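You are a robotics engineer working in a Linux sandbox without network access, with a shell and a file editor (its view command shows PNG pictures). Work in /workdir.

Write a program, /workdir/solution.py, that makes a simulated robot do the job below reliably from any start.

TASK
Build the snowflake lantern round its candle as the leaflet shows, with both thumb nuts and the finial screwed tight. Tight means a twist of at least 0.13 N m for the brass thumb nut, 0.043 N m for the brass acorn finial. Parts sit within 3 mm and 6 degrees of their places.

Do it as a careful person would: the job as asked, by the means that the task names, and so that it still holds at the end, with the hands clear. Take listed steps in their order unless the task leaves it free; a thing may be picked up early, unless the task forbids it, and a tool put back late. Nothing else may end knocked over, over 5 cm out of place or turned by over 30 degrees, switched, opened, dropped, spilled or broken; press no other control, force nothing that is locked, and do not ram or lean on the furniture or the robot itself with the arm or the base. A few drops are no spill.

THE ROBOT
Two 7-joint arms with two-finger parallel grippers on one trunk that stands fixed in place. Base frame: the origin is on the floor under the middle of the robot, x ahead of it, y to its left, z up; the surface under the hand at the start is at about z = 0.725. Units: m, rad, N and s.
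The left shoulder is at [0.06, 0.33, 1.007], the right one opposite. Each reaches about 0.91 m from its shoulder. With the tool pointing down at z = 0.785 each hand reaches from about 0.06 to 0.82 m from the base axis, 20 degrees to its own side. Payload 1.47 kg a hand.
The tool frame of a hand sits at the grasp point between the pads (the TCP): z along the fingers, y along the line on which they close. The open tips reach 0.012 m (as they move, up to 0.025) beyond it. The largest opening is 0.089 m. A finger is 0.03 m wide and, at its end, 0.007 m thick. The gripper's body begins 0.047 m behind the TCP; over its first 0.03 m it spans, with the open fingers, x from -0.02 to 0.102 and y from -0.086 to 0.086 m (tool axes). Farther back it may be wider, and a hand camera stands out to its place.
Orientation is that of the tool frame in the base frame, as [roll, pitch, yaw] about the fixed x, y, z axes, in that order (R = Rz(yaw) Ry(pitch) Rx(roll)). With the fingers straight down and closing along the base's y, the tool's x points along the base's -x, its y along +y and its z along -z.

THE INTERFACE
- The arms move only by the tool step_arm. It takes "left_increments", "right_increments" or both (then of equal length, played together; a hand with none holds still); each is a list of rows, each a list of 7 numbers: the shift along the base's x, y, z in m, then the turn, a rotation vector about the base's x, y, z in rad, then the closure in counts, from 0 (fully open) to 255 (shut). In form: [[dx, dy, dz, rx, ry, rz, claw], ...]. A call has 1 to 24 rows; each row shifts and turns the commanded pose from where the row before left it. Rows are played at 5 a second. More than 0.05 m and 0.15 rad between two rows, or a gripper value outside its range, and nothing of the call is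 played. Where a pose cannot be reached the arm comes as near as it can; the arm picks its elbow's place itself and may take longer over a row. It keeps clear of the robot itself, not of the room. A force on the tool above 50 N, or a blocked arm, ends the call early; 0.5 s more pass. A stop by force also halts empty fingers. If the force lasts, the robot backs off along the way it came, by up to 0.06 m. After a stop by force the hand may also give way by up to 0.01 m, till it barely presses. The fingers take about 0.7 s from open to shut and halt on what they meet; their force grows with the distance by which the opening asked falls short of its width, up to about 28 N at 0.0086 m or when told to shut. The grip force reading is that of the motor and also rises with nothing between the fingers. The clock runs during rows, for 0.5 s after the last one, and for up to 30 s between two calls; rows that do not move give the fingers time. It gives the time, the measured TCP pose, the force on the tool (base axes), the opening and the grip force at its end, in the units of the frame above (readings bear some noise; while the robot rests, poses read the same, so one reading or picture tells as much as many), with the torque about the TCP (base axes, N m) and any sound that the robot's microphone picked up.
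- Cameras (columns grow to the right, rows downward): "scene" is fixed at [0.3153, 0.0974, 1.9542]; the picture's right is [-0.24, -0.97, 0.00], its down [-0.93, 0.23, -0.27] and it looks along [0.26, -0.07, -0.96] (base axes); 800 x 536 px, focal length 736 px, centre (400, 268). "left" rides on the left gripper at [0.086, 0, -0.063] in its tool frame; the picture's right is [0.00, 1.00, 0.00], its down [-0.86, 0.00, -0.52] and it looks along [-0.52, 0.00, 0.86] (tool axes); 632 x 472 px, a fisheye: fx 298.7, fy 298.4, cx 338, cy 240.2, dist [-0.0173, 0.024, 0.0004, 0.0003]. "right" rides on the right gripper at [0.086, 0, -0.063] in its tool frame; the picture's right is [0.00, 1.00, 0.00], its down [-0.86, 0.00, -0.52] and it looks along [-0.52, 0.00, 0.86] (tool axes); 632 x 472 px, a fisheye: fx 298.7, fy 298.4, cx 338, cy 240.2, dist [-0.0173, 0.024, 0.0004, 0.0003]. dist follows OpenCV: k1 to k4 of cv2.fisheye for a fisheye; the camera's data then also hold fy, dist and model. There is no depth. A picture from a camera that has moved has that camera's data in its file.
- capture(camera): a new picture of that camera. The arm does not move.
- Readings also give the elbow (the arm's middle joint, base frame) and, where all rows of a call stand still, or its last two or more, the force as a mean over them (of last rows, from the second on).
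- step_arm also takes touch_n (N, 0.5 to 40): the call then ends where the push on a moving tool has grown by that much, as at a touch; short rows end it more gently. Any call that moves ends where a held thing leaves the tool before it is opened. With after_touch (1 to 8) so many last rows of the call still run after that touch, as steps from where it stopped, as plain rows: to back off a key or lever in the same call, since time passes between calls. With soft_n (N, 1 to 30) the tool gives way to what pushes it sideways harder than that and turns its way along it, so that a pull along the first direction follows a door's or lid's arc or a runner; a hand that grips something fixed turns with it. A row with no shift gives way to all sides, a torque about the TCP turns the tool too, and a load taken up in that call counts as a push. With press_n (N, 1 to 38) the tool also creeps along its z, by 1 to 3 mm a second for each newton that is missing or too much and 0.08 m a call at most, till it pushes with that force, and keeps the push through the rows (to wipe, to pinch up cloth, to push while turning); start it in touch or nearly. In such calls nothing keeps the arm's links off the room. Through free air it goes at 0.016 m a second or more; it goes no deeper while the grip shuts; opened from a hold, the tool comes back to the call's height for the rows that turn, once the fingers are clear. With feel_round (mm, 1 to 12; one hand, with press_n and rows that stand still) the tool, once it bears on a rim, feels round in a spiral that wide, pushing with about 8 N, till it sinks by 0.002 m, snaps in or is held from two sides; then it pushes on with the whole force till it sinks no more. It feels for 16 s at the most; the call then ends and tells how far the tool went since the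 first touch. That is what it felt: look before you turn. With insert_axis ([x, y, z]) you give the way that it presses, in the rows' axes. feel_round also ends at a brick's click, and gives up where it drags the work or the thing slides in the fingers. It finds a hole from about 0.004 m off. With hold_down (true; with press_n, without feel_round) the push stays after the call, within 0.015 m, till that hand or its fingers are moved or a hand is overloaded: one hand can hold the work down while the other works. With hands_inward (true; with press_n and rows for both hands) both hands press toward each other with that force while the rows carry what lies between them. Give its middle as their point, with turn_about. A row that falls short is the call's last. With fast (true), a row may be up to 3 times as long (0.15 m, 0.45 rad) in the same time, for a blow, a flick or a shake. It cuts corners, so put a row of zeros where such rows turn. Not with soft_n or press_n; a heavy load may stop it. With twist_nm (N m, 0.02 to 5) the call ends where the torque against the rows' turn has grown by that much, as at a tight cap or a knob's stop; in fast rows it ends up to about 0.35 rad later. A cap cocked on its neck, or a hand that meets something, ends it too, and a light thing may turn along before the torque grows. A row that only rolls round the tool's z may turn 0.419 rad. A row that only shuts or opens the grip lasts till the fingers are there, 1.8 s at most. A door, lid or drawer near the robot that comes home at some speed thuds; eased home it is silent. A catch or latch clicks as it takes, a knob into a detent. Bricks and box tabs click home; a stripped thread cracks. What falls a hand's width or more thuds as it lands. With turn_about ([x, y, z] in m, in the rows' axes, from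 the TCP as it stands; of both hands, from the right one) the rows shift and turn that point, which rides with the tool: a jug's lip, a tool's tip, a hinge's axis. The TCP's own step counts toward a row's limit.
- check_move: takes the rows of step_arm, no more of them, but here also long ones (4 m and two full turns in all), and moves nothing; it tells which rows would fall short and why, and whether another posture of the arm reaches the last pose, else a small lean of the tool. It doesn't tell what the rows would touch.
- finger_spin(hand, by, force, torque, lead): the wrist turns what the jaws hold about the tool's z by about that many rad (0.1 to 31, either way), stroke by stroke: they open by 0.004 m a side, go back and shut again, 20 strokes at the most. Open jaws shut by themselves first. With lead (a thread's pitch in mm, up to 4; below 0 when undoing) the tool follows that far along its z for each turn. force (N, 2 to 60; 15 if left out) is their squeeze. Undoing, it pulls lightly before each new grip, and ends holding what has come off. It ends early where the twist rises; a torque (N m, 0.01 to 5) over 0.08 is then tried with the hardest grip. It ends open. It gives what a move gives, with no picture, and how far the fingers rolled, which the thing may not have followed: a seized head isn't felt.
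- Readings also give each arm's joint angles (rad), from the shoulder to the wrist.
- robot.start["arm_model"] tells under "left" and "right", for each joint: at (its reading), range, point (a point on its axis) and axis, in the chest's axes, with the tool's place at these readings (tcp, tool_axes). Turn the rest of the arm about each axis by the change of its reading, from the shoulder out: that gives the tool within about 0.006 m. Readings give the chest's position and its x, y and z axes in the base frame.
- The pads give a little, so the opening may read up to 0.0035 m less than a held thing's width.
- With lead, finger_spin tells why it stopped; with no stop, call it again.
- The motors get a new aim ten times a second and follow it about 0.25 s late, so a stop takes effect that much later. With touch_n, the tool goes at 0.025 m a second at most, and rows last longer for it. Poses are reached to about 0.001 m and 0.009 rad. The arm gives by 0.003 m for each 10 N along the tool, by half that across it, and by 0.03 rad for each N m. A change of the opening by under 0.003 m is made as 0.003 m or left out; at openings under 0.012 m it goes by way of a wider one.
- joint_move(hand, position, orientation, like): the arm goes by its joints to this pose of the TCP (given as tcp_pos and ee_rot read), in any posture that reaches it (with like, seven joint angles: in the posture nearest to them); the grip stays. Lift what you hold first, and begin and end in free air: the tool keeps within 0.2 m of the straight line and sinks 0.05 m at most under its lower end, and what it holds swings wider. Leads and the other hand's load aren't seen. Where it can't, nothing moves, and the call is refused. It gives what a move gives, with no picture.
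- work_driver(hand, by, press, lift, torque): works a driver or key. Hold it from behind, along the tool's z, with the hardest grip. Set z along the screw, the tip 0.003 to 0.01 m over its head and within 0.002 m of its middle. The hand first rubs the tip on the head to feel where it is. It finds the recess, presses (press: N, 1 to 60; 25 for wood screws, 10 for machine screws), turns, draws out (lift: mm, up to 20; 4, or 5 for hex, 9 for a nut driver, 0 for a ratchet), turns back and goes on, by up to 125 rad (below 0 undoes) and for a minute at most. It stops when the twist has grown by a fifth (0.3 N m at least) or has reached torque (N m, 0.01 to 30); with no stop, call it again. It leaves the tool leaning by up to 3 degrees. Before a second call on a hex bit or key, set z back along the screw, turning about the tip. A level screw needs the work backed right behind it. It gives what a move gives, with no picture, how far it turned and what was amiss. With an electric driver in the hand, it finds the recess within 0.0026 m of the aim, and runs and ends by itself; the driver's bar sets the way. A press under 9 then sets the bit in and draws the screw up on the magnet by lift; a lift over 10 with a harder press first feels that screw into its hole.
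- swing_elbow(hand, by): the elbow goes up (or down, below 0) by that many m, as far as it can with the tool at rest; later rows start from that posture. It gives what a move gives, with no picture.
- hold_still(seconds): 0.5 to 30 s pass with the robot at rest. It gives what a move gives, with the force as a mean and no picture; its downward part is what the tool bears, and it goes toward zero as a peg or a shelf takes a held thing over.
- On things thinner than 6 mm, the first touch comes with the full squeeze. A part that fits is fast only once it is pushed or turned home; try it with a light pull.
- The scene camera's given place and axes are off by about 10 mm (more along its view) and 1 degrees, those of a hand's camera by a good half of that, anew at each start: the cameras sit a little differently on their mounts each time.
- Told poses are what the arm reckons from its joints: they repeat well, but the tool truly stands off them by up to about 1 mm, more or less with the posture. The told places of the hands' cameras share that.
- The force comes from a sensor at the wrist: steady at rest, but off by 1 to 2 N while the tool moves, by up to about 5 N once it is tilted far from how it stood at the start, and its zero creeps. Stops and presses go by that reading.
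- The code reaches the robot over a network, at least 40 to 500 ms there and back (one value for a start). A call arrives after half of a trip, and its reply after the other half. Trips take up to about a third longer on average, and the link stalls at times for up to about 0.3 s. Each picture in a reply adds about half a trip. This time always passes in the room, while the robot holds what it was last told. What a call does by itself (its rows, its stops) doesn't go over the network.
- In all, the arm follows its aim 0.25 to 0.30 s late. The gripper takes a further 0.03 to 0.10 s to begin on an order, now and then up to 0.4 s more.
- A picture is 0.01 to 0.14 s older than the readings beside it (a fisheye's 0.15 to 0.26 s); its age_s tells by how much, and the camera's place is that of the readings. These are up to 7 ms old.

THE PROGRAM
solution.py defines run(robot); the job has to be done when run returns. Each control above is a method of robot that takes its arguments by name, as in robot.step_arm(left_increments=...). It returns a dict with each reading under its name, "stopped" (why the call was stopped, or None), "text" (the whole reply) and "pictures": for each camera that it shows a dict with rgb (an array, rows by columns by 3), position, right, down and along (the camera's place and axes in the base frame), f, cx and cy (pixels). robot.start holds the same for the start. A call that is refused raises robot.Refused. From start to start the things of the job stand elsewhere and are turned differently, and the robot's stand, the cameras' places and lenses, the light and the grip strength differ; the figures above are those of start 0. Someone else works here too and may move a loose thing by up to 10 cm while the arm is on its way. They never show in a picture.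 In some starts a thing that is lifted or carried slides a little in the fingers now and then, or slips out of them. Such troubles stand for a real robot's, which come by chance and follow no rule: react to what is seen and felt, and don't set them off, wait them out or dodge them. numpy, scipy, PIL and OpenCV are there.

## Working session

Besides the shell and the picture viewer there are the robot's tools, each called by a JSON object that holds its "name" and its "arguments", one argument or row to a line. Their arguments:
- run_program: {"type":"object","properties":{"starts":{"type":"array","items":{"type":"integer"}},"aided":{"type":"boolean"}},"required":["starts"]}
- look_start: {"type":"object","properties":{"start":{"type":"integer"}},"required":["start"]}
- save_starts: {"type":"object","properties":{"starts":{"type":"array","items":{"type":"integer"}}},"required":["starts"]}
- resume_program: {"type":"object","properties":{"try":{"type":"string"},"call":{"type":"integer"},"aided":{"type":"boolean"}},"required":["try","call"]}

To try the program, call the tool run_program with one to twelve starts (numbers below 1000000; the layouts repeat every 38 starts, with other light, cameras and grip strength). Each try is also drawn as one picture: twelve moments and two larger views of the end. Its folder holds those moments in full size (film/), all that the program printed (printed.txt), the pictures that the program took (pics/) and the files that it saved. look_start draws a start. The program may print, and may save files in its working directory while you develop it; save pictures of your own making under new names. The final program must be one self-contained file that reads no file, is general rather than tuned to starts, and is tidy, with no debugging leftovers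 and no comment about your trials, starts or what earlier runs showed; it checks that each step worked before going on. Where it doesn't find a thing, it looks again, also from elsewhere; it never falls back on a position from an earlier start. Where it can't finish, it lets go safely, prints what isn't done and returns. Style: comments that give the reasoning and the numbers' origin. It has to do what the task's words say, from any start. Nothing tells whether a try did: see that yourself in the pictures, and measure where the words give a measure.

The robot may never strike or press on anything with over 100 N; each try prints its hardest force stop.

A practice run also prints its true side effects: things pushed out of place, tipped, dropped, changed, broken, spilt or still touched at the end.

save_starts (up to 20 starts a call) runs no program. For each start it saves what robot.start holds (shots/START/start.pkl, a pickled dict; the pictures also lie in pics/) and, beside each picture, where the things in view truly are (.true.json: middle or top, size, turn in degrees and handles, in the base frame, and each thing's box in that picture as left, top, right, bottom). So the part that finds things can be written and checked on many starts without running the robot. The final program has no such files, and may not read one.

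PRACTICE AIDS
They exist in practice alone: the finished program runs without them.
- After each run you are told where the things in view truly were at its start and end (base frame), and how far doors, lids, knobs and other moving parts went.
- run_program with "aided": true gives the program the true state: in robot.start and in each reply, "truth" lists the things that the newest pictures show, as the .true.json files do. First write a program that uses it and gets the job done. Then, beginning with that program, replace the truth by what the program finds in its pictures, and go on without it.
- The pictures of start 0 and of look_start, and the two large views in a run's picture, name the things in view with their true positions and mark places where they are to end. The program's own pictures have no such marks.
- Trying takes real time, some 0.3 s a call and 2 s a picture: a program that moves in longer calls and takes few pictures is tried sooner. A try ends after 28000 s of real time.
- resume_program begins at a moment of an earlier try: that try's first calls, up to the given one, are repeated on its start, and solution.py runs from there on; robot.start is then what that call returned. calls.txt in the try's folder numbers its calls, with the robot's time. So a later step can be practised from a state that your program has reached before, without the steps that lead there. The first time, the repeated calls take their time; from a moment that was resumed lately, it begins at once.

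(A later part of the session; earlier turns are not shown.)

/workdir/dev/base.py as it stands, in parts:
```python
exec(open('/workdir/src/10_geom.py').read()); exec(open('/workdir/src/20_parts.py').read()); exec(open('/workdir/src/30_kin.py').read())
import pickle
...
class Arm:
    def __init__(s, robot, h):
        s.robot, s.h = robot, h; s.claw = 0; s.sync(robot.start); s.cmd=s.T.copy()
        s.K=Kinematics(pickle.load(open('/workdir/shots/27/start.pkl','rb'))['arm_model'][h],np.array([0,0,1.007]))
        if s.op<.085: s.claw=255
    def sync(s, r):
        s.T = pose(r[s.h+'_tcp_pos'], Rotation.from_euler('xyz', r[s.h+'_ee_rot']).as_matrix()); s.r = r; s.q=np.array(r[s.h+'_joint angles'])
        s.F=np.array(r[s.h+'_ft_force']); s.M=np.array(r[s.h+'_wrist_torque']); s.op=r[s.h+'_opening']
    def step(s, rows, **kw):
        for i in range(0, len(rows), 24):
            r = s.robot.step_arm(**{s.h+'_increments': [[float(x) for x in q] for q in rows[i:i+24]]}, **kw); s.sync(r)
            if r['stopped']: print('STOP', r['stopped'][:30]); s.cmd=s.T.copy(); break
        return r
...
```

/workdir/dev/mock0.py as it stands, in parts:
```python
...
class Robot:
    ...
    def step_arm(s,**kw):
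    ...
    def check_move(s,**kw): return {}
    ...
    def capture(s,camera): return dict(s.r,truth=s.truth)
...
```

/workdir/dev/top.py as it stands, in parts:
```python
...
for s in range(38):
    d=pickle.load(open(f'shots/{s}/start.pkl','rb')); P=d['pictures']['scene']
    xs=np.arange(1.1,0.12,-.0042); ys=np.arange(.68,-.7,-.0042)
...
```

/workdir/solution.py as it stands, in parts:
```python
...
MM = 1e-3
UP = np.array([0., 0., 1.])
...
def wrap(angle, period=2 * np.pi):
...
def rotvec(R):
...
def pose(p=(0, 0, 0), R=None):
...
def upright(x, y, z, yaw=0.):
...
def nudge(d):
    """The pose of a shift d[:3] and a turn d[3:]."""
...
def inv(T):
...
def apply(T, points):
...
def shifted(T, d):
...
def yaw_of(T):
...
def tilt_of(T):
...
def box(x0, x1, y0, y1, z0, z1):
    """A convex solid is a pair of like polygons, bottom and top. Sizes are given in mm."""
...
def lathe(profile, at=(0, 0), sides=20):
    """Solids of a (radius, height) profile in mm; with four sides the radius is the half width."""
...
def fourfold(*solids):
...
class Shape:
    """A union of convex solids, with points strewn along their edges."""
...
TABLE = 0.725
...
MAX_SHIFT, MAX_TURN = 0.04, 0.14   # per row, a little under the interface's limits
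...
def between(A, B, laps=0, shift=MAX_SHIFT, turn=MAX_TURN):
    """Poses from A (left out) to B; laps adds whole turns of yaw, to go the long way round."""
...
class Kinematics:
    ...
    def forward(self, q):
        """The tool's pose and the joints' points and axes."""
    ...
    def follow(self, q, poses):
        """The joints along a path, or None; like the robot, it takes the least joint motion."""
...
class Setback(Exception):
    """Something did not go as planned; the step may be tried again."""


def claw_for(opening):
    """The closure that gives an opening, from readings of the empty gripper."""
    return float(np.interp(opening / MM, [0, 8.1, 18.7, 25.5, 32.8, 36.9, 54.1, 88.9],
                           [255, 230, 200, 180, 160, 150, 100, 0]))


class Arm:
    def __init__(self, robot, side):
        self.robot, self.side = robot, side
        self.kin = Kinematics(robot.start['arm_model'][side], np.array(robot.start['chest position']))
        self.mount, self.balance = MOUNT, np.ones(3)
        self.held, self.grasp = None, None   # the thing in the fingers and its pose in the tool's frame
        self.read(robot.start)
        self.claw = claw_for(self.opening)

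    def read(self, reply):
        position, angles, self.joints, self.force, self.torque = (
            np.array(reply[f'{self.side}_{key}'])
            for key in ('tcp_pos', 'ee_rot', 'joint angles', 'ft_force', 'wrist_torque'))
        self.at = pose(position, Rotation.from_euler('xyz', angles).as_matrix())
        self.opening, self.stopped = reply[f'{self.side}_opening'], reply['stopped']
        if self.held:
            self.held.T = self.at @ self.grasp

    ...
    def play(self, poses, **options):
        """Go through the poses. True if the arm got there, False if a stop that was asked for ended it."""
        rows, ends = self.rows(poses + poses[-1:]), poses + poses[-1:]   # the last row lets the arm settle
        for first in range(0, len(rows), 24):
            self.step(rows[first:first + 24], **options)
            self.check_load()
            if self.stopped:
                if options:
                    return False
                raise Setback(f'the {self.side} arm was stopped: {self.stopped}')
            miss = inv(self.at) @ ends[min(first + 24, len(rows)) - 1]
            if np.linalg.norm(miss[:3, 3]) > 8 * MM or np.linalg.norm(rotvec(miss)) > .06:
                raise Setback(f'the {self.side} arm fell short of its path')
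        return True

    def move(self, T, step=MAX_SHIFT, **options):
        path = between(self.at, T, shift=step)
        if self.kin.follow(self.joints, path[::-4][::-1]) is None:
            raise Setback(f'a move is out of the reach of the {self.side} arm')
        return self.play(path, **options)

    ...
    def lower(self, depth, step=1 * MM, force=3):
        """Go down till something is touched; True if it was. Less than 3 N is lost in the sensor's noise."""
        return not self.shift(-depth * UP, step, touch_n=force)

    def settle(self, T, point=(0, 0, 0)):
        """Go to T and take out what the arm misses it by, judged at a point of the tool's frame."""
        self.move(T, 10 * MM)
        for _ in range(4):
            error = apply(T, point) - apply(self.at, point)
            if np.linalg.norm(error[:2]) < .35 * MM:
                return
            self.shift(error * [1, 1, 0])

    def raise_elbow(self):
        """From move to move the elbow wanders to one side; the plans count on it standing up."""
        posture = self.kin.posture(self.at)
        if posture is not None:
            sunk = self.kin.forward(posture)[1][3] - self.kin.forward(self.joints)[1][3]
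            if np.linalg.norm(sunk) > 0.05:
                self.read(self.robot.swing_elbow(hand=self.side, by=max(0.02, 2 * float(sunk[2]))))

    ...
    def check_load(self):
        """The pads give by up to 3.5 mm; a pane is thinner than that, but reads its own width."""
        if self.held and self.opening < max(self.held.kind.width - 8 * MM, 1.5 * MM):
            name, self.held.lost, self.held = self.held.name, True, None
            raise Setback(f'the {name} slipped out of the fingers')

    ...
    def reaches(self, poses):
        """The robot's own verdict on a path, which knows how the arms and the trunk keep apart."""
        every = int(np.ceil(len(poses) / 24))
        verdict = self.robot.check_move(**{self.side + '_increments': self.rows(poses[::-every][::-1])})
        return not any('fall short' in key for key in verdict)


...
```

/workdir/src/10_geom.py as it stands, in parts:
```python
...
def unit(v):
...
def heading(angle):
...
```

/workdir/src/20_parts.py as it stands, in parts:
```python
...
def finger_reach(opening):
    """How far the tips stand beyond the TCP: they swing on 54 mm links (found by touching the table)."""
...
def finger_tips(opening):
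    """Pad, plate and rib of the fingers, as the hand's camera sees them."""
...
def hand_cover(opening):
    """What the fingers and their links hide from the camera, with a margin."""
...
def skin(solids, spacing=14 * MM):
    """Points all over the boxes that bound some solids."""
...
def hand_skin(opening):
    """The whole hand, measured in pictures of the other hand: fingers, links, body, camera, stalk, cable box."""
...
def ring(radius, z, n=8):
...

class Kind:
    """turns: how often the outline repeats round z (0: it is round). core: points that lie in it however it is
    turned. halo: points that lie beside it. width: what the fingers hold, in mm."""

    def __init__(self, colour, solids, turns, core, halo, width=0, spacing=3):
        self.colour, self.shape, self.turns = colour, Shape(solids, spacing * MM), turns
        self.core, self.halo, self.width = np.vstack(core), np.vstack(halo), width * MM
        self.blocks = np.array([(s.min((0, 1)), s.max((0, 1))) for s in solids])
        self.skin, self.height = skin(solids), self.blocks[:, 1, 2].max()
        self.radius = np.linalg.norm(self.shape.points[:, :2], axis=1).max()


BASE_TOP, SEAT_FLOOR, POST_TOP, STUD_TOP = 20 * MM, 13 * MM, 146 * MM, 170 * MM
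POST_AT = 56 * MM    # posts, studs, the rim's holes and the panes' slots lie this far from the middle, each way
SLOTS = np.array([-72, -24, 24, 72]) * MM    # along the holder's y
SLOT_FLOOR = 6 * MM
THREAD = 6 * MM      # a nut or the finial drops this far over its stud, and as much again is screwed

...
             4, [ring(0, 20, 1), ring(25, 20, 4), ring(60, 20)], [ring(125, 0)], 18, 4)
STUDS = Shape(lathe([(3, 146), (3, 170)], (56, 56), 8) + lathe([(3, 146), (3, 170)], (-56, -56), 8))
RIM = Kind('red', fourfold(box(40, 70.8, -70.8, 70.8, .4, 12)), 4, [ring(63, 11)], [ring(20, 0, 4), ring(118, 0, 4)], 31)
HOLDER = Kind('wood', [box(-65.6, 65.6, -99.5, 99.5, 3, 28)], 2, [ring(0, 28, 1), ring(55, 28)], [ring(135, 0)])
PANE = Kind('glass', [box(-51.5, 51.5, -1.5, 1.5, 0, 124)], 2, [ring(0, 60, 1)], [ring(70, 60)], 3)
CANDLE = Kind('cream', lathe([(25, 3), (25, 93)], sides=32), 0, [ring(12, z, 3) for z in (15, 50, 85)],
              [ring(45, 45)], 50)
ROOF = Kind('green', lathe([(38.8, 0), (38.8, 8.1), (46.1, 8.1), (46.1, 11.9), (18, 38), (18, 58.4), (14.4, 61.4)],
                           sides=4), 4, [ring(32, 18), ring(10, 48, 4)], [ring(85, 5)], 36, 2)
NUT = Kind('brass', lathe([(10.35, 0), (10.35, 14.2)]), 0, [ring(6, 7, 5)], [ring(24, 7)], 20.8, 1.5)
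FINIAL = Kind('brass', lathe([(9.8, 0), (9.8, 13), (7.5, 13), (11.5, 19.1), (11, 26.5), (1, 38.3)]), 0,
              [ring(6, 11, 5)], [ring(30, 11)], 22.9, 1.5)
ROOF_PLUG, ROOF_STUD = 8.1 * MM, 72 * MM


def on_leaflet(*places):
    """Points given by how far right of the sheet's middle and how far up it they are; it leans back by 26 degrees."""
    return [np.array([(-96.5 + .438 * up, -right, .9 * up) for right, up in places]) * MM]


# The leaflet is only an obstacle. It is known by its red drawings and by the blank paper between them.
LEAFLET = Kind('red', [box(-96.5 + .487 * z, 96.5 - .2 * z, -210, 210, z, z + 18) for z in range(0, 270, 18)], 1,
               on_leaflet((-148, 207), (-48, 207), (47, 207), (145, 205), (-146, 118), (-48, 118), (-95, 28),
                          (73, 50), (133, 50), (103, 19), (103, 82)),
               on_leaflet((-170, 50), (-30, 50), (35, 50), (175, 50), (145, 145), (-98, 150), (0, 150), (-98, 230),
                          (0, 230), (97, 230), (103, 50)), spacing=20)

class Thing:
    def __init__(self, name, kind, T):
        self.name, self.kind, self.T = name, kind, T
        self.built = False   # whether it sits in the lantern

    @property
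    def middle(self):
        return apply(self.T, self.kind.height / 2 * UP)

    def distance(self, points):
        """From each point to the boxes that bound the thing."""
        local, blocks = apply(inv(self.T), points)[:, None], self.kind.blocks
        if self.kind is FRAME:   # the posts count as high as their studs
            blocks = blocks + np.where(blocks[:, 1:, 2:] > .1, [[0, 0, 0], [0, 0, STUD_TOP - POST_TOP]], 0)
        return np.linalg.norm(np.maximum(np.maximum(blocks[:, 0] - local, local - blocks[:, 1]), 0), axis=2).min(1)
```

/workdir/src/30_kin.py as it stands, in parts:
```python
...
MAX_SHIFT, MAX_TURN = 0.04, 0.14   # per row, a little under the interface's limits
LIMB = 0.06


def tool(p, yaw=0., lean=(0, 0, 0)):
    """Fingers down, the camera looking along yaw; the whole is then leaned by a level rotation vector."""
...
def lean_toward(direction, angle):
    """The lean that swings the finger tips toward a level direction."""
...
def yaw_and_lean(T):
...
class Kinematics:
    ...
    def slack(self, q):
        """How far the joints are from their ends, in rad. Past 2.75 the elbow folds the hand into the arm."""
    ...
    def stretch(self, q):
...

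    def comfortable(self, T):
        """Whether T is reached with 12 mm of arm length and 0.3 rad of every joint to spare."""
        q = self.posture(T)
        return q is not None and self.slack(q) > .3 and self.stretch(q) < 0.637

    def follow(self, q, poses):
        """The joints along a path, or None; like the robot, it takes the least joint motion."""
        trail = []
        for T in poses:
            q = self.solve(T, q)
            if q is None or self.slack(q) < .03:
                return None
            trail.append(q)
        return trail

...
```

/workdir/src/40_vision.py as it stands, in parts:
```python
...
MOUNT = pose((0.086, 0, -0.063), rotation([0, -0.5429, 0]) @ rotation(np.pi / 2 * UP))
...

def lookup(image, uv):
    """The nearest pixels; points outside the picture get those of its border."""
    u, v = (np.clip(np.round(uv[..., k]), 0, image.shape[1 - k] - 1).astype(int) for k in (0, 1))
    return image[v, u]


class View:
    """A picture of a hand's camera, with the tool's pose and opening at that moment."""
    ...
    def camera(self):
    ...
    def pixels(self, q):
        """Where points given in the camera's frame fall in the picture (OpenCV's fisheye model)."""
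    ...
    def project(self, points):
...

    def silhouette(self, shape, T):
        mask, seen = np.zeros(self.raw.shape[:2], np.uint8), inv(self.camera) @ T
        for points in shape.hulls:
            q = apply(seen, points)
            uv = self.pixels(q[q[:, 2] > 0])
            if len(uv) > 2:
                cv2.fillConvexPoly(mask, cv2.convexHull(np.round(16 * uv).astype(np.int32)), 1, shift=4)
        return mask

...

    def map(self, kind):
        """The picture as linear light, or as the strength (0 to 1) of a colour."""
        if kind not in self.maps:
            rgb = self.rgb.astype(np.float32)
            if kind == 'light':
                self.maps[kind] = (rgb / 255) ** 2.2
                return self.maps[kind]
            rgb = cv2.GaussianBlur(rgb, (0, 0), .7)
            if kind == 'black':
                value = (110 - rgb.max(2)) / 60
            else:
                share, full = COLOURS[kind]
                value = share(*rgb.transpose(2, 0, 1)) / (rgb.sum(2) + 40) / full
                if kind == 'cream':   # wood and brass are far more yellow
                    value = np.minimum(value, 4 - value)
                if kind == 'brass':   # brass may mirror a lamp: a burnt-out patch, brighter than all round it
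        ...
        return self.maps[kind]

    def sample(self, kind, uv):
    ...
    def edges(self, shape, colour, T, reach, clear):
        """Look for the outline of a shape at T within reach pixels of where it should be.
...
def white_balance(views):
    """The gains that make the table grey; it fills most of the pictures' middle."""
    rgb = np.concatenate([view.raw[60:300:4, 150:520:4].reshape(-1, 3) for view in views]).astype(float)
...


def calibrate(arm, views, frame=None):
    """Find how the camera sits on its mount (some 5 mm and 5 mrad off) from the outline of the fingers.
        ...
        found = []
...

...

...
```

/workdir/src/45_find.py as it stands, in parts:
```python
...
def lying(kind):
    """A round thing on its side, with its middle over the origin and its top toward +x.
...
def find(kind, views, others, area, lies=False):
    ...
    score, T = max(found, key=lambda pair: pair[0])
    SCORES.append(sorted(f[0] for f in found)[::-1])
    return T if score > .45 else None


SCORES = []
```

```bash
cd /workdir && python - <<'E'
s=open('src/20_parts.py').read()
a=s.index('class Thing:')
s=s[:a]+'''class Thing:
    """A thing and its pose. What stands in the holder or sits in the lantern has that as its base, and goes with it."""

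    def __init__(self, name, kind, T, base=None):
        self.name, self.kind, self.lost = name, kind, False
        self.put(T, base)

    def put(self, T, base=None):
        self.base, self.local = base, T if base is None else inv(base.T) @ T

    @property
    def T(self):
        return self.local if self.base is None else self.base.T @ self.local

    @property
    def middle(self):
        return apply(self.T, self.kind.height / 2 * UP)

    @property
    def lies(self):
        return tilt_of(self.T) > 1

    def distance(self, points):
        """From each point to the boxes that bound the thing."""
        local, blocks = apply(inv(self.T), points)[:, None], self.kind.blocks
        return np.linalg.norm(np.maximum(np.maximum(blocks[:, 0] - local, local - blocks[:, 1]), 0), axis=2).min(1)
'''
a=s.index('class Kind:'); b=s.index('def on_leaflet')
s=s[:a]+'''class Kind:
    """turns: how often the outline repeats round z (0: it is round). core: points that lie in it however it is
    turned. halo: points that lie beside it. hold: the width between the fingers, the height at which they take it
    and how far their tips go past that. extra: solids that are in the way, but not of its colour."""

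    def __init__(self, colour, solids, turns, core, halo, hold=(0, 0, 0), spacing=3, extra=()):
        self.colour, self.shape, self.turns = colour, Shape(solids, spacing * MM), turns
        self.core, self.halo = np.vstack(core), np.vstack(halo)
        self.width, self.held_at, self.depth = np.array(hold) * MM
        self.blocks = np.array([(s.min((0, 1)), s.max((0, 1))) for s in [*solids, *extra]])
        self.skin, self.height = skin([*solids, *extra]), self.shape.points[:, 2].max()
        self.radius = np.linalg.norm(self.shape.points[:, :2], axis=1).max()


BASE_TOP, SEAT_FLOOR, POST_TOP, STUD_TOP = 20 * MM, 13 * MM, 146 * MM, 170 * MM
POST_AT = 56 * MM    # posts, studs, the rim's holes and the panes' grooves lie this far from the middle, each way
SLOTS, SLOT_FLOOR = np.array([-72, -24, 24, 72]) * MM, 6 * MM   # along the holder's y
ROOF_PLUG, ROOF_STUD = 8.1 * MM, 72 * MM
THREAD = 6 * MM      # a nut or the finial drops over its stud till this much is left to be screwed

FRAME = Kind('red', [box(-74, 74, -74, 74, 2.3, 20)]
             + fourfold(box(47.2, 65, 47.2, 65, 20, 146), box(58, 65.3, -47, 47, 20, 29.2)),
             4, [ring(0, 20, 1), ring(25, 20, 4), ring(60, 20)], [ring(125, 0)], (18, 125, 15), 4,
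             extra=[box(53, 59, 53, 59, 146, 170), box(-59, -53, -59, -53, 146, 170)])
RIM = Kind('red', fourfold(box(40, 70.8, -70.8, 70.8, .4, 12)), 4, [ring(63, 11)], [ring(20, 0, 4), ring(118, 0, 4)],
           (31, 6.5, 5))
CAGE = Kind('red', FRAME.shape.solids + [solid + POST_TOP * UP for solid in RIM.shape.solids], 4,
            [ring(63, 157)], [ring(135, 0)], spacing=4)   # the frame once the rim is on it
HOLDER = Kind('wood', [box(-65.6, 65.6, -99.5, 99.5, 3, 28)], 2, [ring(0, 28, 1), ring(55, 28)], [ring(135, 0)])
PANE = Kind('glass', [box(-51.5, 51.5, -1.5, 1.5, 0, 124)], 2, [ring(0, 60, 1)], [ring(70, 60)], (3, 110, 14))
CANDLE = Kind('cream', lathe([(25, 3), (25, 93)], sides=32), 0, [ring(12, z, 3) for z in (15, 50, 85)],
              [ring(45, 45)], (50, 75, 11))
ROOF = Kind('green', lathe([(38.8, 0), (38.8, 8.1), (46.1, 8.1), (46.1, 11.9), (18, 38), (18, 58.4), (14.4, 61.4)],
                           sides=4), 4, [ring(32, 18), ring(10, 48, 4)], [ring(85, 5)], (36, 49, 9), 2,
            extra=[box(-3, 3, -3, 3, 61, 72)])
NUT = Kind('brass', lathe([(10.35, 0), (10.35, 14.2)]), 0, [ring(6, 7, 5)], [ring(24, 7)], (20.8, 8.7, 6), 1.5)
FINIAL = Kind('brass', lathe([(9.8, 0), (9.8, 13), (7.5, 13), (11.5, 19.1), (11, 26.5), (1, 38.3)]), 0,
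              [ring(6, 11, 5)], [ring(30, 11)], (22.9, 22, 10), 1.5)
STUD = Shape(lathe([(3, -10), (3, 0)], sides=12), 1 * MM)   # its top is at the origin


'''+s[b:]
open('src/20_parts.py','w').write(s)

s=open('src/40_vision.py').read()
a=s.index('    def silhouette'); b=s.index('    def map(self, kind)')
s=s[:a]+'''    def silhouette(self, shape, T, within=np.inf):
        """The pixels of those of a shape's solids that come within a distance of the camera."""
        mask, seen = np.zeros(self.raw.shape[:2], np.uint8), inv(self.camera) @ T
        for points in shape.hulls:
            q = apply(seen, points)
            uv = self.pixels(q[q[:, 2] > 0])
            if len(uv) > 2 and np.linalg.norm(q, axis=1).min() < within:
                cv2.fillConvexPoly(mask, cv2.convexHull(np.round(16 * uv).astype(np.int32)), 1, shift=4)
        return mask

    def clear(self, things=(), target=None, fingers=True):
        """Where the picture can be trusted: within the lens's circle of 330 px, above the gripper's body at its
        foot, and off the fingers and the given things. What lies behind a target and is of another colour
        does no harm."""
        mask = np.ones(self.raw.shape[:2], np.uint8)
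        cv2.circle(mask, (int(self.lens['cx']), int(self.lens['cy'])), 330, 0, -1)
        mask[[0, -1]], mask[:, [0, -1]], mask[-46:] = 1, 1, 1
        if fingers:
            mask |= self.silhouette(hand_cover(self.opening), self.tool)
        for thing in things:
            within = np.inf
            if target and thing.kind is not LEAFLET and HUES[thing.kind.colour] != HUES[target.kind.colour]:
                within = np.linalg.norm(target.middle - self.camera[:3, 3])
            mask |= self.silhouette(thing.kind.shape, thing.T, within)
        return cv2.dilate(mask, np.ones((7, 7), np.uint8)) == 0

'''+s[b:]
s=s.replace('''

def lookup(''','''HUES = dict(red=0, green=1, wood=2, brass=2, cream=2, glass=3)


def lookup(''',1)
a=s.index('def calibrate(')
s=s[:a]+'''def calibrate(arm, views, frame=None, others=()):
    """Find how the camera sits on its mount (some 5 mm and 5 mrad off) from the outline of the fingers.
    The lantern's frame, seen from several sides, pins the camera's tilt down; its pose is corrected too."""
    spread = np.array([6 * MM] * 3 + [.007] * 3 + [0.02, 0.02, 0, 0, 0, .1]) * np.repeat([1, frame is not None], 6)
    x = np.r_[(inv(MOUNT) @ arm.mount)[:3, 3], rotvec(inv(MOUNT) @ arm.mount), np.zeros(6)]
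    for reach in (32, 20, 12, 6, 3, 2) if frame is None else (8, 5, 3, 2, 2):
        found = []
        for view in views:
            points, uv, normal, _ = view.edges(finger_tips(view.opening), 'black', view.tool, reach,
                                               view.clear(fingers=False))
            tip = points[:, 2] > finger_reach(view.opening) - 0.031   # farther back the links join the outline
            found.append((view, False, points[tip], uv[tip], normal[tip]))
            if frame:
                found.append((view, True, *view.edges(frame.kind.shape, 'red', frame.T @ nudge(x[6:]), reach,
                                                      view.clear(others, frame))[:3]))

        def residuals(x):
            seen = inv(MOUNT @ nudge(x[:6]))
            return np.concatenate([
                ((view.pixels(apply(seen @ inv(view.tool) @ frame.T @ nudge(x[6:]) if on_table else seen, points))
                  - uv) * normal).sum(1) for view, on_table, points, uv, normal in found])

        x = settle(residuals, x, spread, max(.5, reach / 2.5))
        arm.mount = MOUNT @ nudge(x[:6])
    if frame:
        frame.put(frame.T @ nudge(x[6:]))
'''
open('src/40_vision.py','w').write(s)

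s=open('src/45_find.py').read()
s=s.replace("    SCORES.append(sorted(f[0] for f in found)[::-1])\n","").replace("\n\nSCORES = []\n","")
s+='''

def turn_to_marks(kind, views, masks, T):
    """The frame's studs and the rim's holes lie on the diagonal from (-x, -y) to (x, y): turn T so."""
    marks = []
    for corner in np.array([(1, 1, 0), (-1, 1, 0), (-1, -1, 0), (1, -1, 0)]) * POST_AT:
        seen = [0.]
        for view, clear in zip(views, masks):
            if kind is RIM:   # a hole differs in brightness from what is round it
                uv = view.project(apply(T, corner + np.r_[ring(2, 12), ring(7.5, 12)]))
                light = np.log(view.sample('light', uv)[:, 0] + .01)
                mark = abs(light[:8] - np.median(light[8:])).mean()
            else:
                uv = view.project(apply(T, corner + np.r_[ring(1, 156, 4), ring(1, 164, 4)]))
                mark = view.sample('brass', uv).mean()
            seen += [mark] * lookup(clear, uv).all()
        marks.append(np.sum(seen) / max(1, len(seen) - .5))
    return T if marks[0] + marks[2] >= marks[1] + marks[3] else T @ upright(0, 0, 0, np.pi / 2)


def nearest_turn(kind, T, old):
    """Of the poses that look like T, the one that is turned least from the old one."""
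    if not kind.turns:
        return T
    turn = yaw_of(old) - yaw_of(T)
    return T @ upright(0, 0, 0, turn - wrap(turn, 2 * np.pi / kind.turns))
'''
open('src/45_find.py','w').write(s)
E
cat > src/50_arm.py <<'E'
# ---------------------------------------------------------------- one arm

class Setback(Exception):
    """Something did not go as planned; the step may be tried again."""


def claw_for(opening):
    """The closure that gives an opening, from readings of the empty gripper."""
    return float(np.interp(opening / MM, [0, 8.1, 18.7, 25.5, 32.8, 36.9, 54.1, 88.9],
                           [255, 230, 200, 180, 160, 150, 100, 0]))


class Arm:
    def __init__(self, robot, side):
        self.robot, self.side = robot, side
        self.kin = Kinematics(robot.start['arm_model'][side], np.array(robot.start['chest position']))
        self.mount, self.balance = MOUNT, np.ones(3)
        self.held, self.grasp = None, None   # the thing in the fingers and its pose in the tool's frame
        self.read(robot.start)
        self.claw = claw_for(self.opening)

    def read(self, reply):
        position, angles, self.joints, self.force, self.torque = (
            np.array(reply[f'{self.side}_{key}'])
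            for key in ('tcp_pos', 'ee_rot', 'joint angles', 'ft_force', 'wrist_torque'))
        self.at = pose(position, Rotation.from_euler('xyz', angles).as_matrix())
        self.opening, self.stopped = reply[f'{self.side}_opening'], reply['stopped']
        if self.held:
            self.held.put(self.at @ self.grasp)

    def rows(self, poses):
        return [[*map(float, b[:3, 3] - a[:3, 3]), *map(float, rotvec(b[:3, :3] @ a[:3, :3].T)), self.claw]
                for a, b in zip([self.at] + poses, poses)]

    def step(self, rows, **options):
        self.read(self.robot.step_arm(**{self.side + '_increments': rows}, **options))
        # The pads give by up to 3.5 mm; a pane is thinner than that, but reads its own width.
        if self.held and self.opening < max(self.held.kind.width - 8 * MM, 1.5 * MM):
            name, self.held.lost, self.held = self.held.name, True, None
            raise Setback(f'the {name} slipped out of the fingers')

    def rest(self, rows=3, **options):
        self.step([[0.] * 6 + [self.claw]] * rows, **options)

    def play(self, poses, **options):
        """Go through the poses. True if the arm got there, False if a stop that was asked for ended it."""
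        rows, ends = self.rows(poses + poses[-1:]), poses + poses[-1:]   # the last row lets the arm settle
        for first in range(0, len(rows), 24):
            self.step(rows[first:first + 24], **options)
            if self.stopped:
                if options:
                    return False
                raise Setback(f'the {self.side} arm was stopped: {self.stopped}')
            miss = inv(self.at) @ ends[min(first + 24, len(rows)) - 1]
            if np.linalg.norm(miss[:3, 3]) > 8 * MM or np.linalg.norm(rotvec(miss)) > .06:
                raise Setback(f'the {self.side} arm fell short of its path')
        return True

    def move(self, T, step=MAX_SHIFT, **options):
        path = between(self.at, T, shift=step)
        if self.kin.follow(self.joints, path[::-4][::-1]) is None:
            raise Setback(f'a move is out of the reach of the {self.side} arm')
        return self.play(path, **options)

    def shift(self, d, step=MAX_SHIFT, **options):
        return self.move(shifted(self.at, d), step, **options)

    def lower(self, depth, step=1 * MM, force=3):
        """Go down till something is touched; True if it was. Less than 3 N is lost in the sensor's noise."""
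        return not self.shift(-depth * UP, step, touch_n=force)

    def settle(self, T, point=(0, 0, 0)):
        """Go to T and take out what the arm misses it by, judged at a point of the tool's frame."""
        self.move(T, 10 * MM)
        for _ in range(4):
            error = apply(T, point) - apply(self.at, point)
            if np.linalg.norm(error[:2]) < .35 * MM:
                return
            self.shift(error * [1, 1, 0])

    def raise_elbow(self):
        """From move to move the elbow wanders to one side; the plans count on it standing up."""
        posture = self.kin.posture(self.at)
        if posture is not None:
            sunk = self.kin.forward(posture)[1][3] - self.kin.forward(self.joints)[1][3]
            if np.linalg.norm(sunk) > 0.05:
                self.read(self.robot.swing_elbow(hand=self.side, by=max(0.02, 2 * float(sunk[2]))))

    def open(self, opening):
        claw, self.held = claw_for(min(opening, 0.089)), None
        if abs(claw - self.claw) > 1:
            self.claw = claw
            self.rest(2)

    def close(self):
        self.claw = 255.
        self.rest(1)
        self.rest(2)

    def hold(self, thing, T):
        self.held, self.grasp = thing, inv(self.at) @ T
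        thing.put(T)

    def spin(self, **options):
        """Screw on what lies between the fingers; both threads have a pitch of 1 mm. Gives how far it went."""
        self.held = None
        reply = self.robot.finger_spin(hand=self.side, lead=1., **options)
        self.read(reply)
        self.claw = claw_for(self.opening)
        return reply.get('fingers rolled', 0)

    def look(self):
        return View(self.robot.capture(camera=self.side)['pictures'][self.side], self)

    def reaches(self, poses):
        """The robot's own verdict on a path, which knows how the arms and the trunk keep apart."""
        every = int(np.ceil(len(poses) / 24))
        verdict = self.robot.check_move(**{self.side + '_increments': self.rows(poses[::-every][::-1])})
        return not any('fall short' in key for key in verdict)
E
grep -rn "fingers rolled" runs/016_start27/solution.py runs/016_start27/calls.txt | head -3 | cut -c1-300; grep -n "def show" -A6 dev/base.py | cut -c1-300; tail -5 runs/016_start27/calls.txt | cut -c1-200
```

```text
31:    def show(s,t=''): print(t,s.h[0],s.r['time_s'],(s.T[:3,3]*1000).round(1),'e',((s.T-s.cmd)[:3,3]*1000).round(1),'F',s.F,'M',s.M,'op',s.op,s.r[s.h+'_grasp_force'],*[l for l in s.r['text'].split('\n') if not l.startswith(('left_','right_','chest','time','right j','left j'))])
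32-    def snap(A, tag):
33-        r = A.robot.capture(camera=A.h)
34-        SH.append(dict(tag=tag, h=A.h, pic=r['pictures'][A.h], p=A.r[A.h+'_tcp_pos'], e=A.r[A.h+'_ee_rot'], q=A.r[A.h+'_joint angles'], op=A.r[A.h+'_opening'], truth=r.get('truth'), r={k:v for k,v in A.r.items() if k!='pictures'}))
35-        pickle.dump(SH, open('shots.pkl','wb'))
36-def truth(robot,name):
37-    r=robot.capture(camera='scene'); return [t for t in r['truth'] if name in t['name']]
346 978.2 s capture
347 978.6 s capture
348 979.9 s step_arm
349 981.3 s step_arm
350 981.6 s capture
```

```bash
cd /workdir && cat > src/60_plan.py <<'E'
# ---------------------------------------------------------------- keeping clear

class Room:
    """The things on the table, and how to get about between them."""

    def __init__(self, robot):
        self.arms = Arm(robot, 'left'), Arm(robot, 'right')
        self.things = []

    def others(self, *but):
        return [thing for thing in self.things if thing not in but and not thing.lost]

    def gap(self, points, but=(), most=0.06):
        """From each point to the nearest thing."""
        gap = np.full(len(points), most)
        for thing in self.others(*but):
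            near = np.linalg.norm(points - thing.middle, axis=1) < np.hypot(thing.kind.radius, thing.kind.height / 2) + most
            if near.any():
                gap[near] = np.minimum(gap[near], thing.distance(points[near]))
        return gap

    def clearance(self, arm, poses, joints, opening, but=(), load=None):
        """At each pose, how far the hand, its load (points in the tool's frame) and the arm are from any thing.
        It is 0 where they are too near the table."""
        hand = hand_skin(round(opening, 3))
        points = np.array([apply(T, hand if load is None else np.r_[hand, load]) for T in poses])
        limbs = np.array([arm.kin.limbs(q) for q in joints])
        gap = np.minimum(self.gap(points.reshape(-1, 3), but).reshape(len(poses), -1).min(1),
                         self.gap(limbs.reshape(-1, 3), most=2 * LIMB).reshape(len(poses), -1).min(1) - LIMB)
        low = points[:, :len(hand), 2] < TABLE + np.where(hand[:, 2] > 0, 0, 10) * MM
        gap[low.any(1) | (limbs[..., 2].min(1) < TABLE + LIMB + 0.01)] = 0
        return gap

    def effort(self, arm, T, rise, opening, but, load=None):
        """How awkward it is to work at T and to come and go by the way rise: little room, a stretched arm or a
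        joint near its end. Infinite where it can't be done."""
        poses, joints = [shifted(T, t * rise) for t in (1, 0, .5)], []
        for P in poses:
            joints.append(arm.kin.posture(P))
            if joints[-1] is None or arm.kin.slack(joints[-1]) < .2 or arm.kin.stretch(joints[-1]) > STRETCH:
                return np.inf
        gap = self.clearance(arm, poses, joints, opening, but, load).min()
        if gap < 4 * MM:
            return np.inf
        return (max(0, 1 - gap / 0.025) + max(0, max(map(arm.kin.stretch, joints)) - 0.62) / 0.04
                + max(0, 1 - min(map(arm.kin.slack, joints))) / 3)

    def raised(self, arm, T, height):
        """T at a height, drawn toward the shoulder as far as the arm's length asks."""
        T = shifted(T, max(0, height - T[2, 3]) * UP)
        inward = unit((arm.kin.shoulder - T[:3, 3]) * [1, 1, 0])
        for _ in range(30):
            q = arm.kin.posture(T)
            if q is not None and arm.kin.stretch(q) <= STRETCH:
                break
            T = shifted(T, 0.01 * inward)
        return T

    def routes(self, arm, goal, load):
        """Paths to a pose, with their joints: straight where it is near, else over the top of everything."""
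        hangs = 0.03 if load is None else max(0.03, arm.at[2, 3] - apply(arm.at, load)[:, 2].min())
        tops = [apply(t.T, t.kind.skin)[:, 2].max() for t in self.others(arm.held) if t.kind is not LEAFLET]
        safe = max([TABLE + STUD_TOP] + tops) + 0.035 + hangs
        near = np.linalg.norm((goal[:3, 3] - arm.at[:3, 3])[:2]) < 0.12 or min(goal[2, 3], arm.at[2, 3]) > safe
        turn = np.sign(wrap(yaw_and_lean(goal)[0] - yaw_and_lean(arm.at)[0])) or 1
        stops = [[]] * int(near) + [[self.raised(arm, T, safe + more) for T in (arm.at, goal)] for more in (0, 0.06)]
        # Where the leaflet is in the way of a turning hand, the turn is made nearer to the robot.
        inward = 0.12 * unit((arm.kin.shoulder - (arm.at[:3, 3] + goal[:3, 3]) / 2) * [1, 1, 0])
        a, b = stops[-2]
        stops.append([a, shifted(a, inward), shifted(b, inward), b])
        for via in stops:
            via = [arm.at, *via, goal]
            for laps in (0, -turn, turn):   # the last joint may have to go the long way round
                legs = [(start, end, laps * (k == len(via) // 2 - 1)) for k, (start, end) in enumerate(zip(via, via[1:]))]
                path = [T for leg in legs if leg[2] or abs(leg[0] - leg[1]).max() > 1e-4 for T in between(*leg)] or [goal]
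                joints = arm.kin.follow(arm.joints, path)
                if joints is not None and arm.kin.slack(joints[-1]) > .1:
                    yield path, joints
                    break

    def travel(self, arm, goal):
        """Go to a pose in free air."""
        arm.raise_elbow()
        load = apply(arm.grasp, arm.held.kind.skin) if arm.held else None
        tight = []
        for path, joints in self.routes(arm, goal, load):
            gaps = self.clearance(arm, path, joints, arm.opening, [arm.held], load)
            # Only near its ends need a path come close to anything.
            ends = np.min([[np.linalg.norm(T[:3, 3] - E[:3, 3]) for T in path] for E in (arm.at, goal)], 0)
            share = (gaps / np.minimum(0.03, 0.004 + ends / 4)).min()
            if share >= 1 and arm.reaches(path):
                return arm.play(path)
            tight.append((share, path))
        for share, path in sorted(tight, key=lambda route: -route[0]):
            if .3 < share < 1 and arm.reaches(path):
                return arm.play(path)
        raise Setback(f'no free way for the {arm.side} arm')

    def facing(self, arm, p, turn):
        """Fingers down at p, the camera looking outward and then turned right by so much. The last joint has its
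        ends just where that turn is nil."""
        out = np.asarray(p) - arm.kin.shoulder
        return tool(p, np.arctan2(out[1], out[0]) - turn)

    def park(self, arm):
        """To the arm's own side, out of the other one's way."""
        home = self.facing(arm, (0.36, 0.55 * np.sign(arm.kin.shoulder[1]), 1.06), np.pi / 2)
        if np.linalg.norm(arm.at[:3, 3] - home[:3, 3]) > 0.01:
            self.travel(arm, home)

    def use(self, arm):
        """One arm works at a time."""
        self.park(self.arms[arm is self.arms[0]])
E
python - <<'E'
s=open('/workdir/src/30_kin.py').read()
a=s.index('    def comfortable'); b=s.index('    def follow')
s=s[:a]+s[b:]
s=s.replace("LIMB = 0.06\n","LIMB = 0.055      # half the thickness of the forearm and the wrist\nSTRETCH = 0.640   # from shoulder to wrist, 9 mm short of the straight arm\n")
open('/workdir/src/30_kin.py','w').write(s)
E
cat > src/65_grips.py <<'E'
# ---------------------------------------------------------------- choosing grips

HOVER = 0.045   # the hand stands this far back from a grip while it looks


def backed(T, distance):
    return T @ pose((0, 0, -distance))


def opening_for(kind):
    """A centimetre to spare on either side; more for the candle, and for a pane, which leans in its slot."""
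    return kind.width + (0.026 if kind in (CANDLE, PANE) else 0.02)


def lift_for(kind):
    """A pane has to come out of its slot, and a pane's length of free air is more than the arm can spare."""
    return 0.035 if kind is PANE else 0.02


def grips(thing, arm, lean, skew=0.):
    """Tool poses that hold a thing, leaned about the line on which the fingers close, so that the pads stay flat
    on it. A lean above 0 lowers the camera. skew turns them from square to a lying thing, which rights itself."""
    kind, own, depth = thing.kind, yaw_of(thing.T), thing.kind.depth
    quarters = np.arange(4) * np.pi / 2
    if thing.lies:
        depth = min(depth, 5 * MM) if kind.colour == 'brass' else depth
        places = [(np.zeros(3), np.arctan2(thing.T[1, 2], thing.T[0, 2]) + skew + flip) for flip in (0, np.pi)]
    elif kind is FRAME:
        places = [(POST_AT * 2 ** .5 * heading(a + np.pi / 4), own + b) for a in quarters for b in quarters]
    elif kind is RIM:
        places = [(55.4 * MM * heading(a), own + a + b) for a in quarters for b in (np.pi / 2, -np.pi / 2)]
    elif kind.turns:
        places = [(np.zeros(3), own + a) for a in np.arange(kind.turns) * 2 * np.pi / kind.turns]
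    else:
        out = thing.middle - arm.kin.shoulder
        places = [(np.zeros(3), np.arctan2(out[1], out[0]) + a) for a in np.arange(12) * np.pi / 6]
    reach = finger_reach(kind.width)
    floor = thing.T[2, 3] + 39.5 * MM if kind is ROOF else TABLE + 1.5 * MM   # the roof's slope begins at 38 mm
    for point, yaw in places:
        T = backed(tool(apply(thing.T, point + kind.held_at * UP), yaw, lean_toward(heading(yaw), lean)), reach - depth)
        # Where a finger's corner would be too low, the thing is taken nearer to that corner.
        short = floor - apply(T, [(-0.016, 0, reach), (0.016, 0, reach)])[:, 2].min()
        if short > 0 and lean:
            aside = min(8 * MM, short / abs(np.sin(lean)))
            T, short = T @ pose((-np.sign(lean) * aside, 0, 0)), short - aside * abs(np.sin(lean))
        yield shifted(T, max(0, short) * UP)


def tool_poses(kind, seat, grasp):
    """The tool's poses that bring a thing, held by grasp, to a seat: one for each way round that it fits."""
    if kind.turns:
        ways, first = 2 if kind is RIM else kind.turns, 0
    else:   # the hand with the candle only passes between the posts when it is square to them
        ways, first = 4 if kind is CANDLE else 8, yaw_of(seat) - yaw_and_lean(seat @ inv(grasp))[0]
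    return [seat @ upright(0, 0, 0, first + 2 * np.pi * k / ways) @ inv(grasp) for k in range(ways)]


class Planner(Room):
    """Which arm takes a thing, and how. Parts go into the lantern with the fingers straight down; what can't be
    taken so, because it lies or is far off, is first put down at a better spot."""

    frame = None

    def lantern(self):
        return [thing for thing in self.things if self.frame in (thing, thing.base)]

    def headroom(self, kind, seat):
        """From a seat up to where the part's foot is 12 mm over the studs."""
        return TABLE + 12 * MM + (POST_TOP + 4 * MM + ROOF_STUD if kind is FINIAL else STUD_TOP + 2 * MM) - seat[2, 3]

    def seatings(self, arm, thing, seats, grasp, known=None):
        """(effort, tool pose, seat's index) for the ways in which an arm can put a thing in, the best first."""
        known, ways = {} if known is None else known, []
        for k, seat in enumerate(seats):
            for T in tool_poses(thing.kind, seat, grasp):
                key = (arm.side, *np.round(T[:3].ravel(), 3))
                if key not in known:
                    known[key] = self.effort(arm, T, self.headroom(thing.kind, seat) * UP, thing.kind.width,
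                                             [thing, *self.lantern()])
                ways.append((known[key], T, k))
        return sorted((way for way in ways if way[0] < np.inf), key=lambda way: way[0])

    def picks(self, thing, leans, skews=(0.,)):
        """(effort, arm, tool pose) for the ways of taking a thing, the best first."""
        ways = []
        for arm in self.arms:
            for lean in leans:
                for skew in skews:
                    for T in grips(thing, arm, lean, skew):
                        effort = self.effort(arm, T, -HOVER * T[:3, 2], opening_for(thing.kind), [thing])
                        if effort < np.inf:
                            ways.append((effort + abs(lean) + 2 * abs(skew), arm, T))
        return sorted(ways, key=lambda way: way[0])

    def direct(self, thing, seats):
        """The best (arm, tool pose) to take a thing and put it straight in, or None."""
        ways, known = [], {}
        for effort, arm, T in [] if thing.lies else self.picks(thing, [0.]):
            for more, _, _ in self.seatings(arm, thing, seats, inv(T) @ thing.T, known)[:1]:
                ways.append((effort + more, arm, T))
        return min(ways, key=lambda way: way[0])[1:] if ways else None

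    def free_spots(self, thing, avoid=()):
        """Places on the near part of the table with room round them, those near the lantern and the thing first.
        avoid holds further points to keep off."""
        spots = np.array([(x, y, TABLE) for x in np.arange(0.3 + thing.kind.radius, 0.66, 0.02)
                          for y in np.arange(-0.5, 0.51, 0.02)])
        room = self.gap(spots, [thing], 0.3)
        if len(avoid):
            room = np.minimum(room, np.linalg.norm(spots[:, None, :2] - avoid[:, :2], axis=2).min(1))
        room -= thing.middle[2] - TABLE if thing.lies else thing.kind.radius
        cost = (np.linalg.norm(spots - self.frame.T[:3, 3], axis=1) + .5 * np.linalg.norm(spots - thing.middle, axis=1)
                - 3 * np.minimum(room, 0.12))
        chosen = []
        for k in np.argsort(cost):
            if room[k] > 0.04 and all(np.linalg.norm(spots[k] - spot) > 0.07 for spot in chosen):
                chosen.append(spots[k])
        return chosen[:12]

    def puttings(self, arm, thing, grasp, rest, spot):
        """Tool poses that set a held thing down at a spot, resting as it does in the pose rest; the best first."""
        rest = shifted(rest, -apply(rest, thing.kind.height / 2 * UP) * [1, 1, 0] - TABLE * UP)
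        ways = []
        for yaw in np.arange(12) * np.pi / 6:
            T = upright(*spot, yaw) @ rest @ inv(grasp)
            ways.append((self.effort(arm, shifted(T, 1 * MM * UP), HOVER * UP, opening_for(thing.kind), [thing]), T))
        return [T for effort, T in sorted(ways, key=lambda way: way[0]) if effort < np.inf]

    def relay(self, thing, then, stand, avoid=()):
        """(arm, grip, pose of the tool at which to let go) that bring a thing to where then() holds, or None.
        To stand a lying thing up, the hand takes it leaned one way and sets it down leaned the other way."""
        was, rest = thing.T, upright(0, 0, TABLE) if stand or not thing.lies else thing.T
        if stand:
            ways = [way for way in self.picks(thing, [.55, -.92]) if way[2][:3, 2] @ was[:3, 2] < 0]
        else:
            ways = (self.picks(thing, [0.]) or self.picks(thing, [-.3, .3, -.55, .55, -.8])
                    or self.picks(thing, [0., -.3, -.55, .55, -.8], [-.4, .4] * thing.lies))
        ways = [way for arm in self.arms for way in [way for way in ways if way[1] is arm][:2]]
        try:
            for spot in self.free_spots(thing, avoid) if ways else []:
                for _, arm, T in sorted(ways, key=lambda way: way[0]):
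                    for put in self.puttings(arm, thing, inv(T) @ was, rest, spot)[:4]:
                        thing.put(put @ inv(T) @ was)
                        if then():
                            return arm, T, put
        finally:
            thing.put(was)
        return None

    def plan(self, thing, seats):
        """(arm, grip, where to put the thing down or None if it goes straight to one of its seats)."""
        def direct():
            return self.direct(thing, seats)

        def stood():
            return self.relay(thing, direct, stand=True)

        way = direct()
        if way:
            return *way, None
        if thing.kind is not PANE:   # a pane can't be stood anywhere else
            way = thing.lies and stood() or self.relay(thing, stood if thing.lies else direct, stand=False)
        if not way:
            raise Setback(f'no way to bring the {thing.name} to its place')
        return way

    def pane_seats(self, frame):
        return [frame @ upright(0, 0, 0, k * np.pi / 2) @ pose((0, POST_AT, BASE_TOP)) for k in range(4)]

    def serves(self, arms, frame):
        """Whether each of these arms could put a pane in on all four sides of the frame, if it stood so."""
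        pane = Thing('pane', PANE, upright(0, 0, TABLE))
        return all(self.seatings(arm, pane, [seat], inv(next(grips(pane, arm, 0.))) @ pane.T)
                   for arm in arms for seat in self.pane_seats(frame))

    def plan_drag(self, arms):
        """The shortest drag of the frame to where the arms can serve it, as (arm, grip, shift, things in its way,
        points of the ground that it sweeps). Only small parts may be in its way."""
        frame, ways = self.frame, []
        picks = self.picks(frame, [0.])
        foot = apply(frame.T, FRAME.skin[FRAME.skin[:, 2] < 0.01])
        for angle in np.arange(24) * np.pi / 12:
            for length in np.arange(0.02, 0.32, 0.02):
                shift = length * heading(angle)
                goal = shifted(frame.T, shift)
                # The margin lets the frame end a little short; its near edge stays well on the table.
                if goal[0, 3] > 0.37 and self.serves(arms, shifted(goal, -0.012 * heading(angle))):
                    swept = np.concatenate([foot + t * shift for t in np.linspace(0, 1, 2 + int(length / 0.02))])
                    blockers = [thing for thing in self.others(frame)
                                if thing.distance(swept).min() < min(0.02, thing.distance(foot).min() - 2 * MM)]
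                    if all(thing.kind in (NUT, FINIAL, CANDLE, ROOF, RIM) for thing in blockers):
                        ways.append((length + 0.1 * len(blockers), shift, blockers, swept))
                    break
        for _, shift, blockers, swept in sorted(ways, key=lambda way: way[0]):
            for _, arm, T in picks:
                if all(self.effort(arm, shifted(T, t * shift), HOVER * UP, opening_for(FRAME), [frame, *blockers]) < np.inf
                       for t in (1, .5)):
                    return arm, T, shift, blockers, swept
        raise Setback('no way to bring the frame within reach')
E
cat > dev/t11.py <<'E'
import pickle,json,sys,time,glob
for f in sorted(glob.glob('/workdir/src/[1-6]*.py')): exec(open(f).read())
class R: pass
KINDS=dict(frame=FRAME,rim=RIM,holder=HOLDER,roof=ROOF,candle=CANDLE,finial=FINIAL,nut=NUT,leaflet=LEAFLET,pane=PANE)
def world(s):
    T={}
    for c in ('scene','left','right'):
        for t in json.load(open(f'/workdir/shots/{s}/pics/000_{c}.true.json'))['things']: T[(t['name'],tuple(t['centre']))]=t
    out=[]
    for (n,c),t in sorted(T.items()):
        n=n.split()[-1]; k=KINDS[n]; yaw=np.radians(t['yaw'])
        if n in('holder','leaflet'): continue
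        P=upright(c[0],c[1],TABLE+(SLOT_FLOOR if n=='pane' else 0),yaw)
        if n=='finial': P=upright(c[0],c[1],TABLE,yaw+np.pi)@lying(k)
        out.append(Thing(n,k,P))
    P=[t for t in out if t.name=='pane']; assert len(P)==4,s
    c=np.mean([t.T[:3,3] for t in P],0); H=Thing('holder',HOLDER,upright(c[0],c[1],TABLE,yaw_of(P[0].T))); out.append(H)
    for p in P: p.put(p.T,H)
    L=[t for (n,c),t in T.items() if 'leaflet' in n]; F=[t for t in out if t.name=='frame'][0]
    if L: out.append(Thing('leaflet',LEAFLET,upright(*L[0]['centre'][:2],TABLE,np.radians(L[0]['yaw']+90))))
    else:
        for x in np.arange(.86,1.2,.01):
            l=Thing('leaflet',LEAFLET,upright(x,F.T[1,3],TABLE))
            if min(l.distance(apply(t.T,t.kind.skin)).min() for t in out)>.02: break
        out.append(l)
    return out
if __name__=='__main__':
  for s in range(int(sys.argv[1]),38,int(sys.argv[2])):
    r=R(); r.start=pickle.load(open(f'shots/{s}/start.pkl','rb')); J=Planner(r); J.things=world(s); t0=time.time()
    g=lambda n:[t for t in J.things if t.name==n]; F=J.frame=g('frame')[0]; line=f'{s}:'
    def run(th,seats):
        global line
        line+=' '+th.name[:3]
        for _ in range(4):
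            arm,T,put=J.plan(th,seats); line+=arm.side[0].upper()+('%d'%np.degrees(tilt_of(T)) if tilt_of(T)>.01 else '')
            if put is None:
                k=J.seatings(arm,th,seats,inv(T)@th.T)[0][2]; th.put(seats.pop(k),F); return
            th.put(put@inv(T)@th.T); line+='>'
    try:
        arms=[]
        for p in g('pane'):
            a={w[1] for w in J.picks(p,[0.])}
            if not a: line+=' PANE-FAR'
            if len(a)==1 and list(a)[0] not in arms: arms+=a
        line+=' '+''.join(a.side[0] for a in arms)
        if not J.serves(arms,F.T):
            arm,T,shift,bl,swept=J.plan_drag(arms); line+=f' drag{arm.side[0]}{(shift[:2]*100).round()}'
            for b in bl:
                w=J.relay(b,lambda:True,False,swept); b.put(w[2]@inv(w[1])@b.T); line+=f' -{b.name}'
            F.put(shifted(F.T,shift))
        run(g('candle')[0],[F.T@pose((0,0,SEAT_FLOOR))])
        seats=J.pane_seats(F.T)
        for p in g('pane'):
            try: run(p,seats)
            except Setback: line+='!'
        run(g('rim')[0],[F.T@pose((0,0,POST_TOP))])
        seats=[F.T@pose((k*POST_AT,k*POST_AT,.158)) for k in (1,-1)]
        for p in g('nut'): run(p,seats)
        run(g('roof')[0],[F.T@pose((0,0,.150))]); run(g('finial')[0],[F.T@pose((0,0,.2114))])
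    except Setback as e: line+=' FAIL '+str(e)
    print(line,'%.0fs'%(time.time()-t0),flush=True)
E
export OMP_NUM_THREADS=1; (timeout 550 python dev/t11.py 0 2 & timeout 550 python dev/t11.py 1 2; wait)
```

```text
0: l dragl[-8.  0.] canR panL panL panL panL rimR nutR nutR rooL finR17>L31>R 3s
2: PANE-FAR l dragl[-12.   7.] -finial canR panL panL panL pan! rimR nutR nutR rooL finR31>R 2s
4: l dragl[-1.  2.] canR>L panL panL panL panL rimR nutL nutR>L rooL finL31>L 3s
6: l canR panL panL panL panL rimR nutL nutR rooL17>R finL31>R 1sTraceback (most recent call last):
  File "/workdir/dev/t11.py", line 58, in <module>
    for p in g('nut'): run(p,seats)
                       ~~~^^^^^^^^^
  File "/workdir/dev/t11.py", line 35, in run
    arm,T,put=J.plan(th,seats); line+=arm.side[0].upper()+('%d'%np.degrees(tilt_of(T)) if tilt_of(T)>.01 else '')
              ~~~~~~^^^^^^^^^^
  File "<string>", line 162, in plan
  File "<string>", line 137, in relay
TypeError: can't multiply sequence by non-int of type 'numpy.bool'
Traceback (most recent call last):
  File "/workdir/dev/t11.py", line 59, in <module>
    run(g('roof')[0],[F.T@pose((0,0,.150))]); run(g('finial')[0],[F.T@pose((0,0,.2114))])
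                                              ~~~^^^^^^^^^^^^^^^^^^^^^^^^^^^^^^^^^^^^^^^^
  File "/workdir/dev/t11.py", line 35, in run
    arm,T,put=J.plan(th,seats); line+=arm.side[0].upper()+('%d'%np.degrees(tilt_of(T)) if tilt_of(T)>.01 else '')
              ~~~~~~^^^^^^^^^^
  File "<string>", line 162, in plan
  File "<string>", line 137, in relay
TypeError: can't multiply sequence by non-int of type 'numpy.bool'
```

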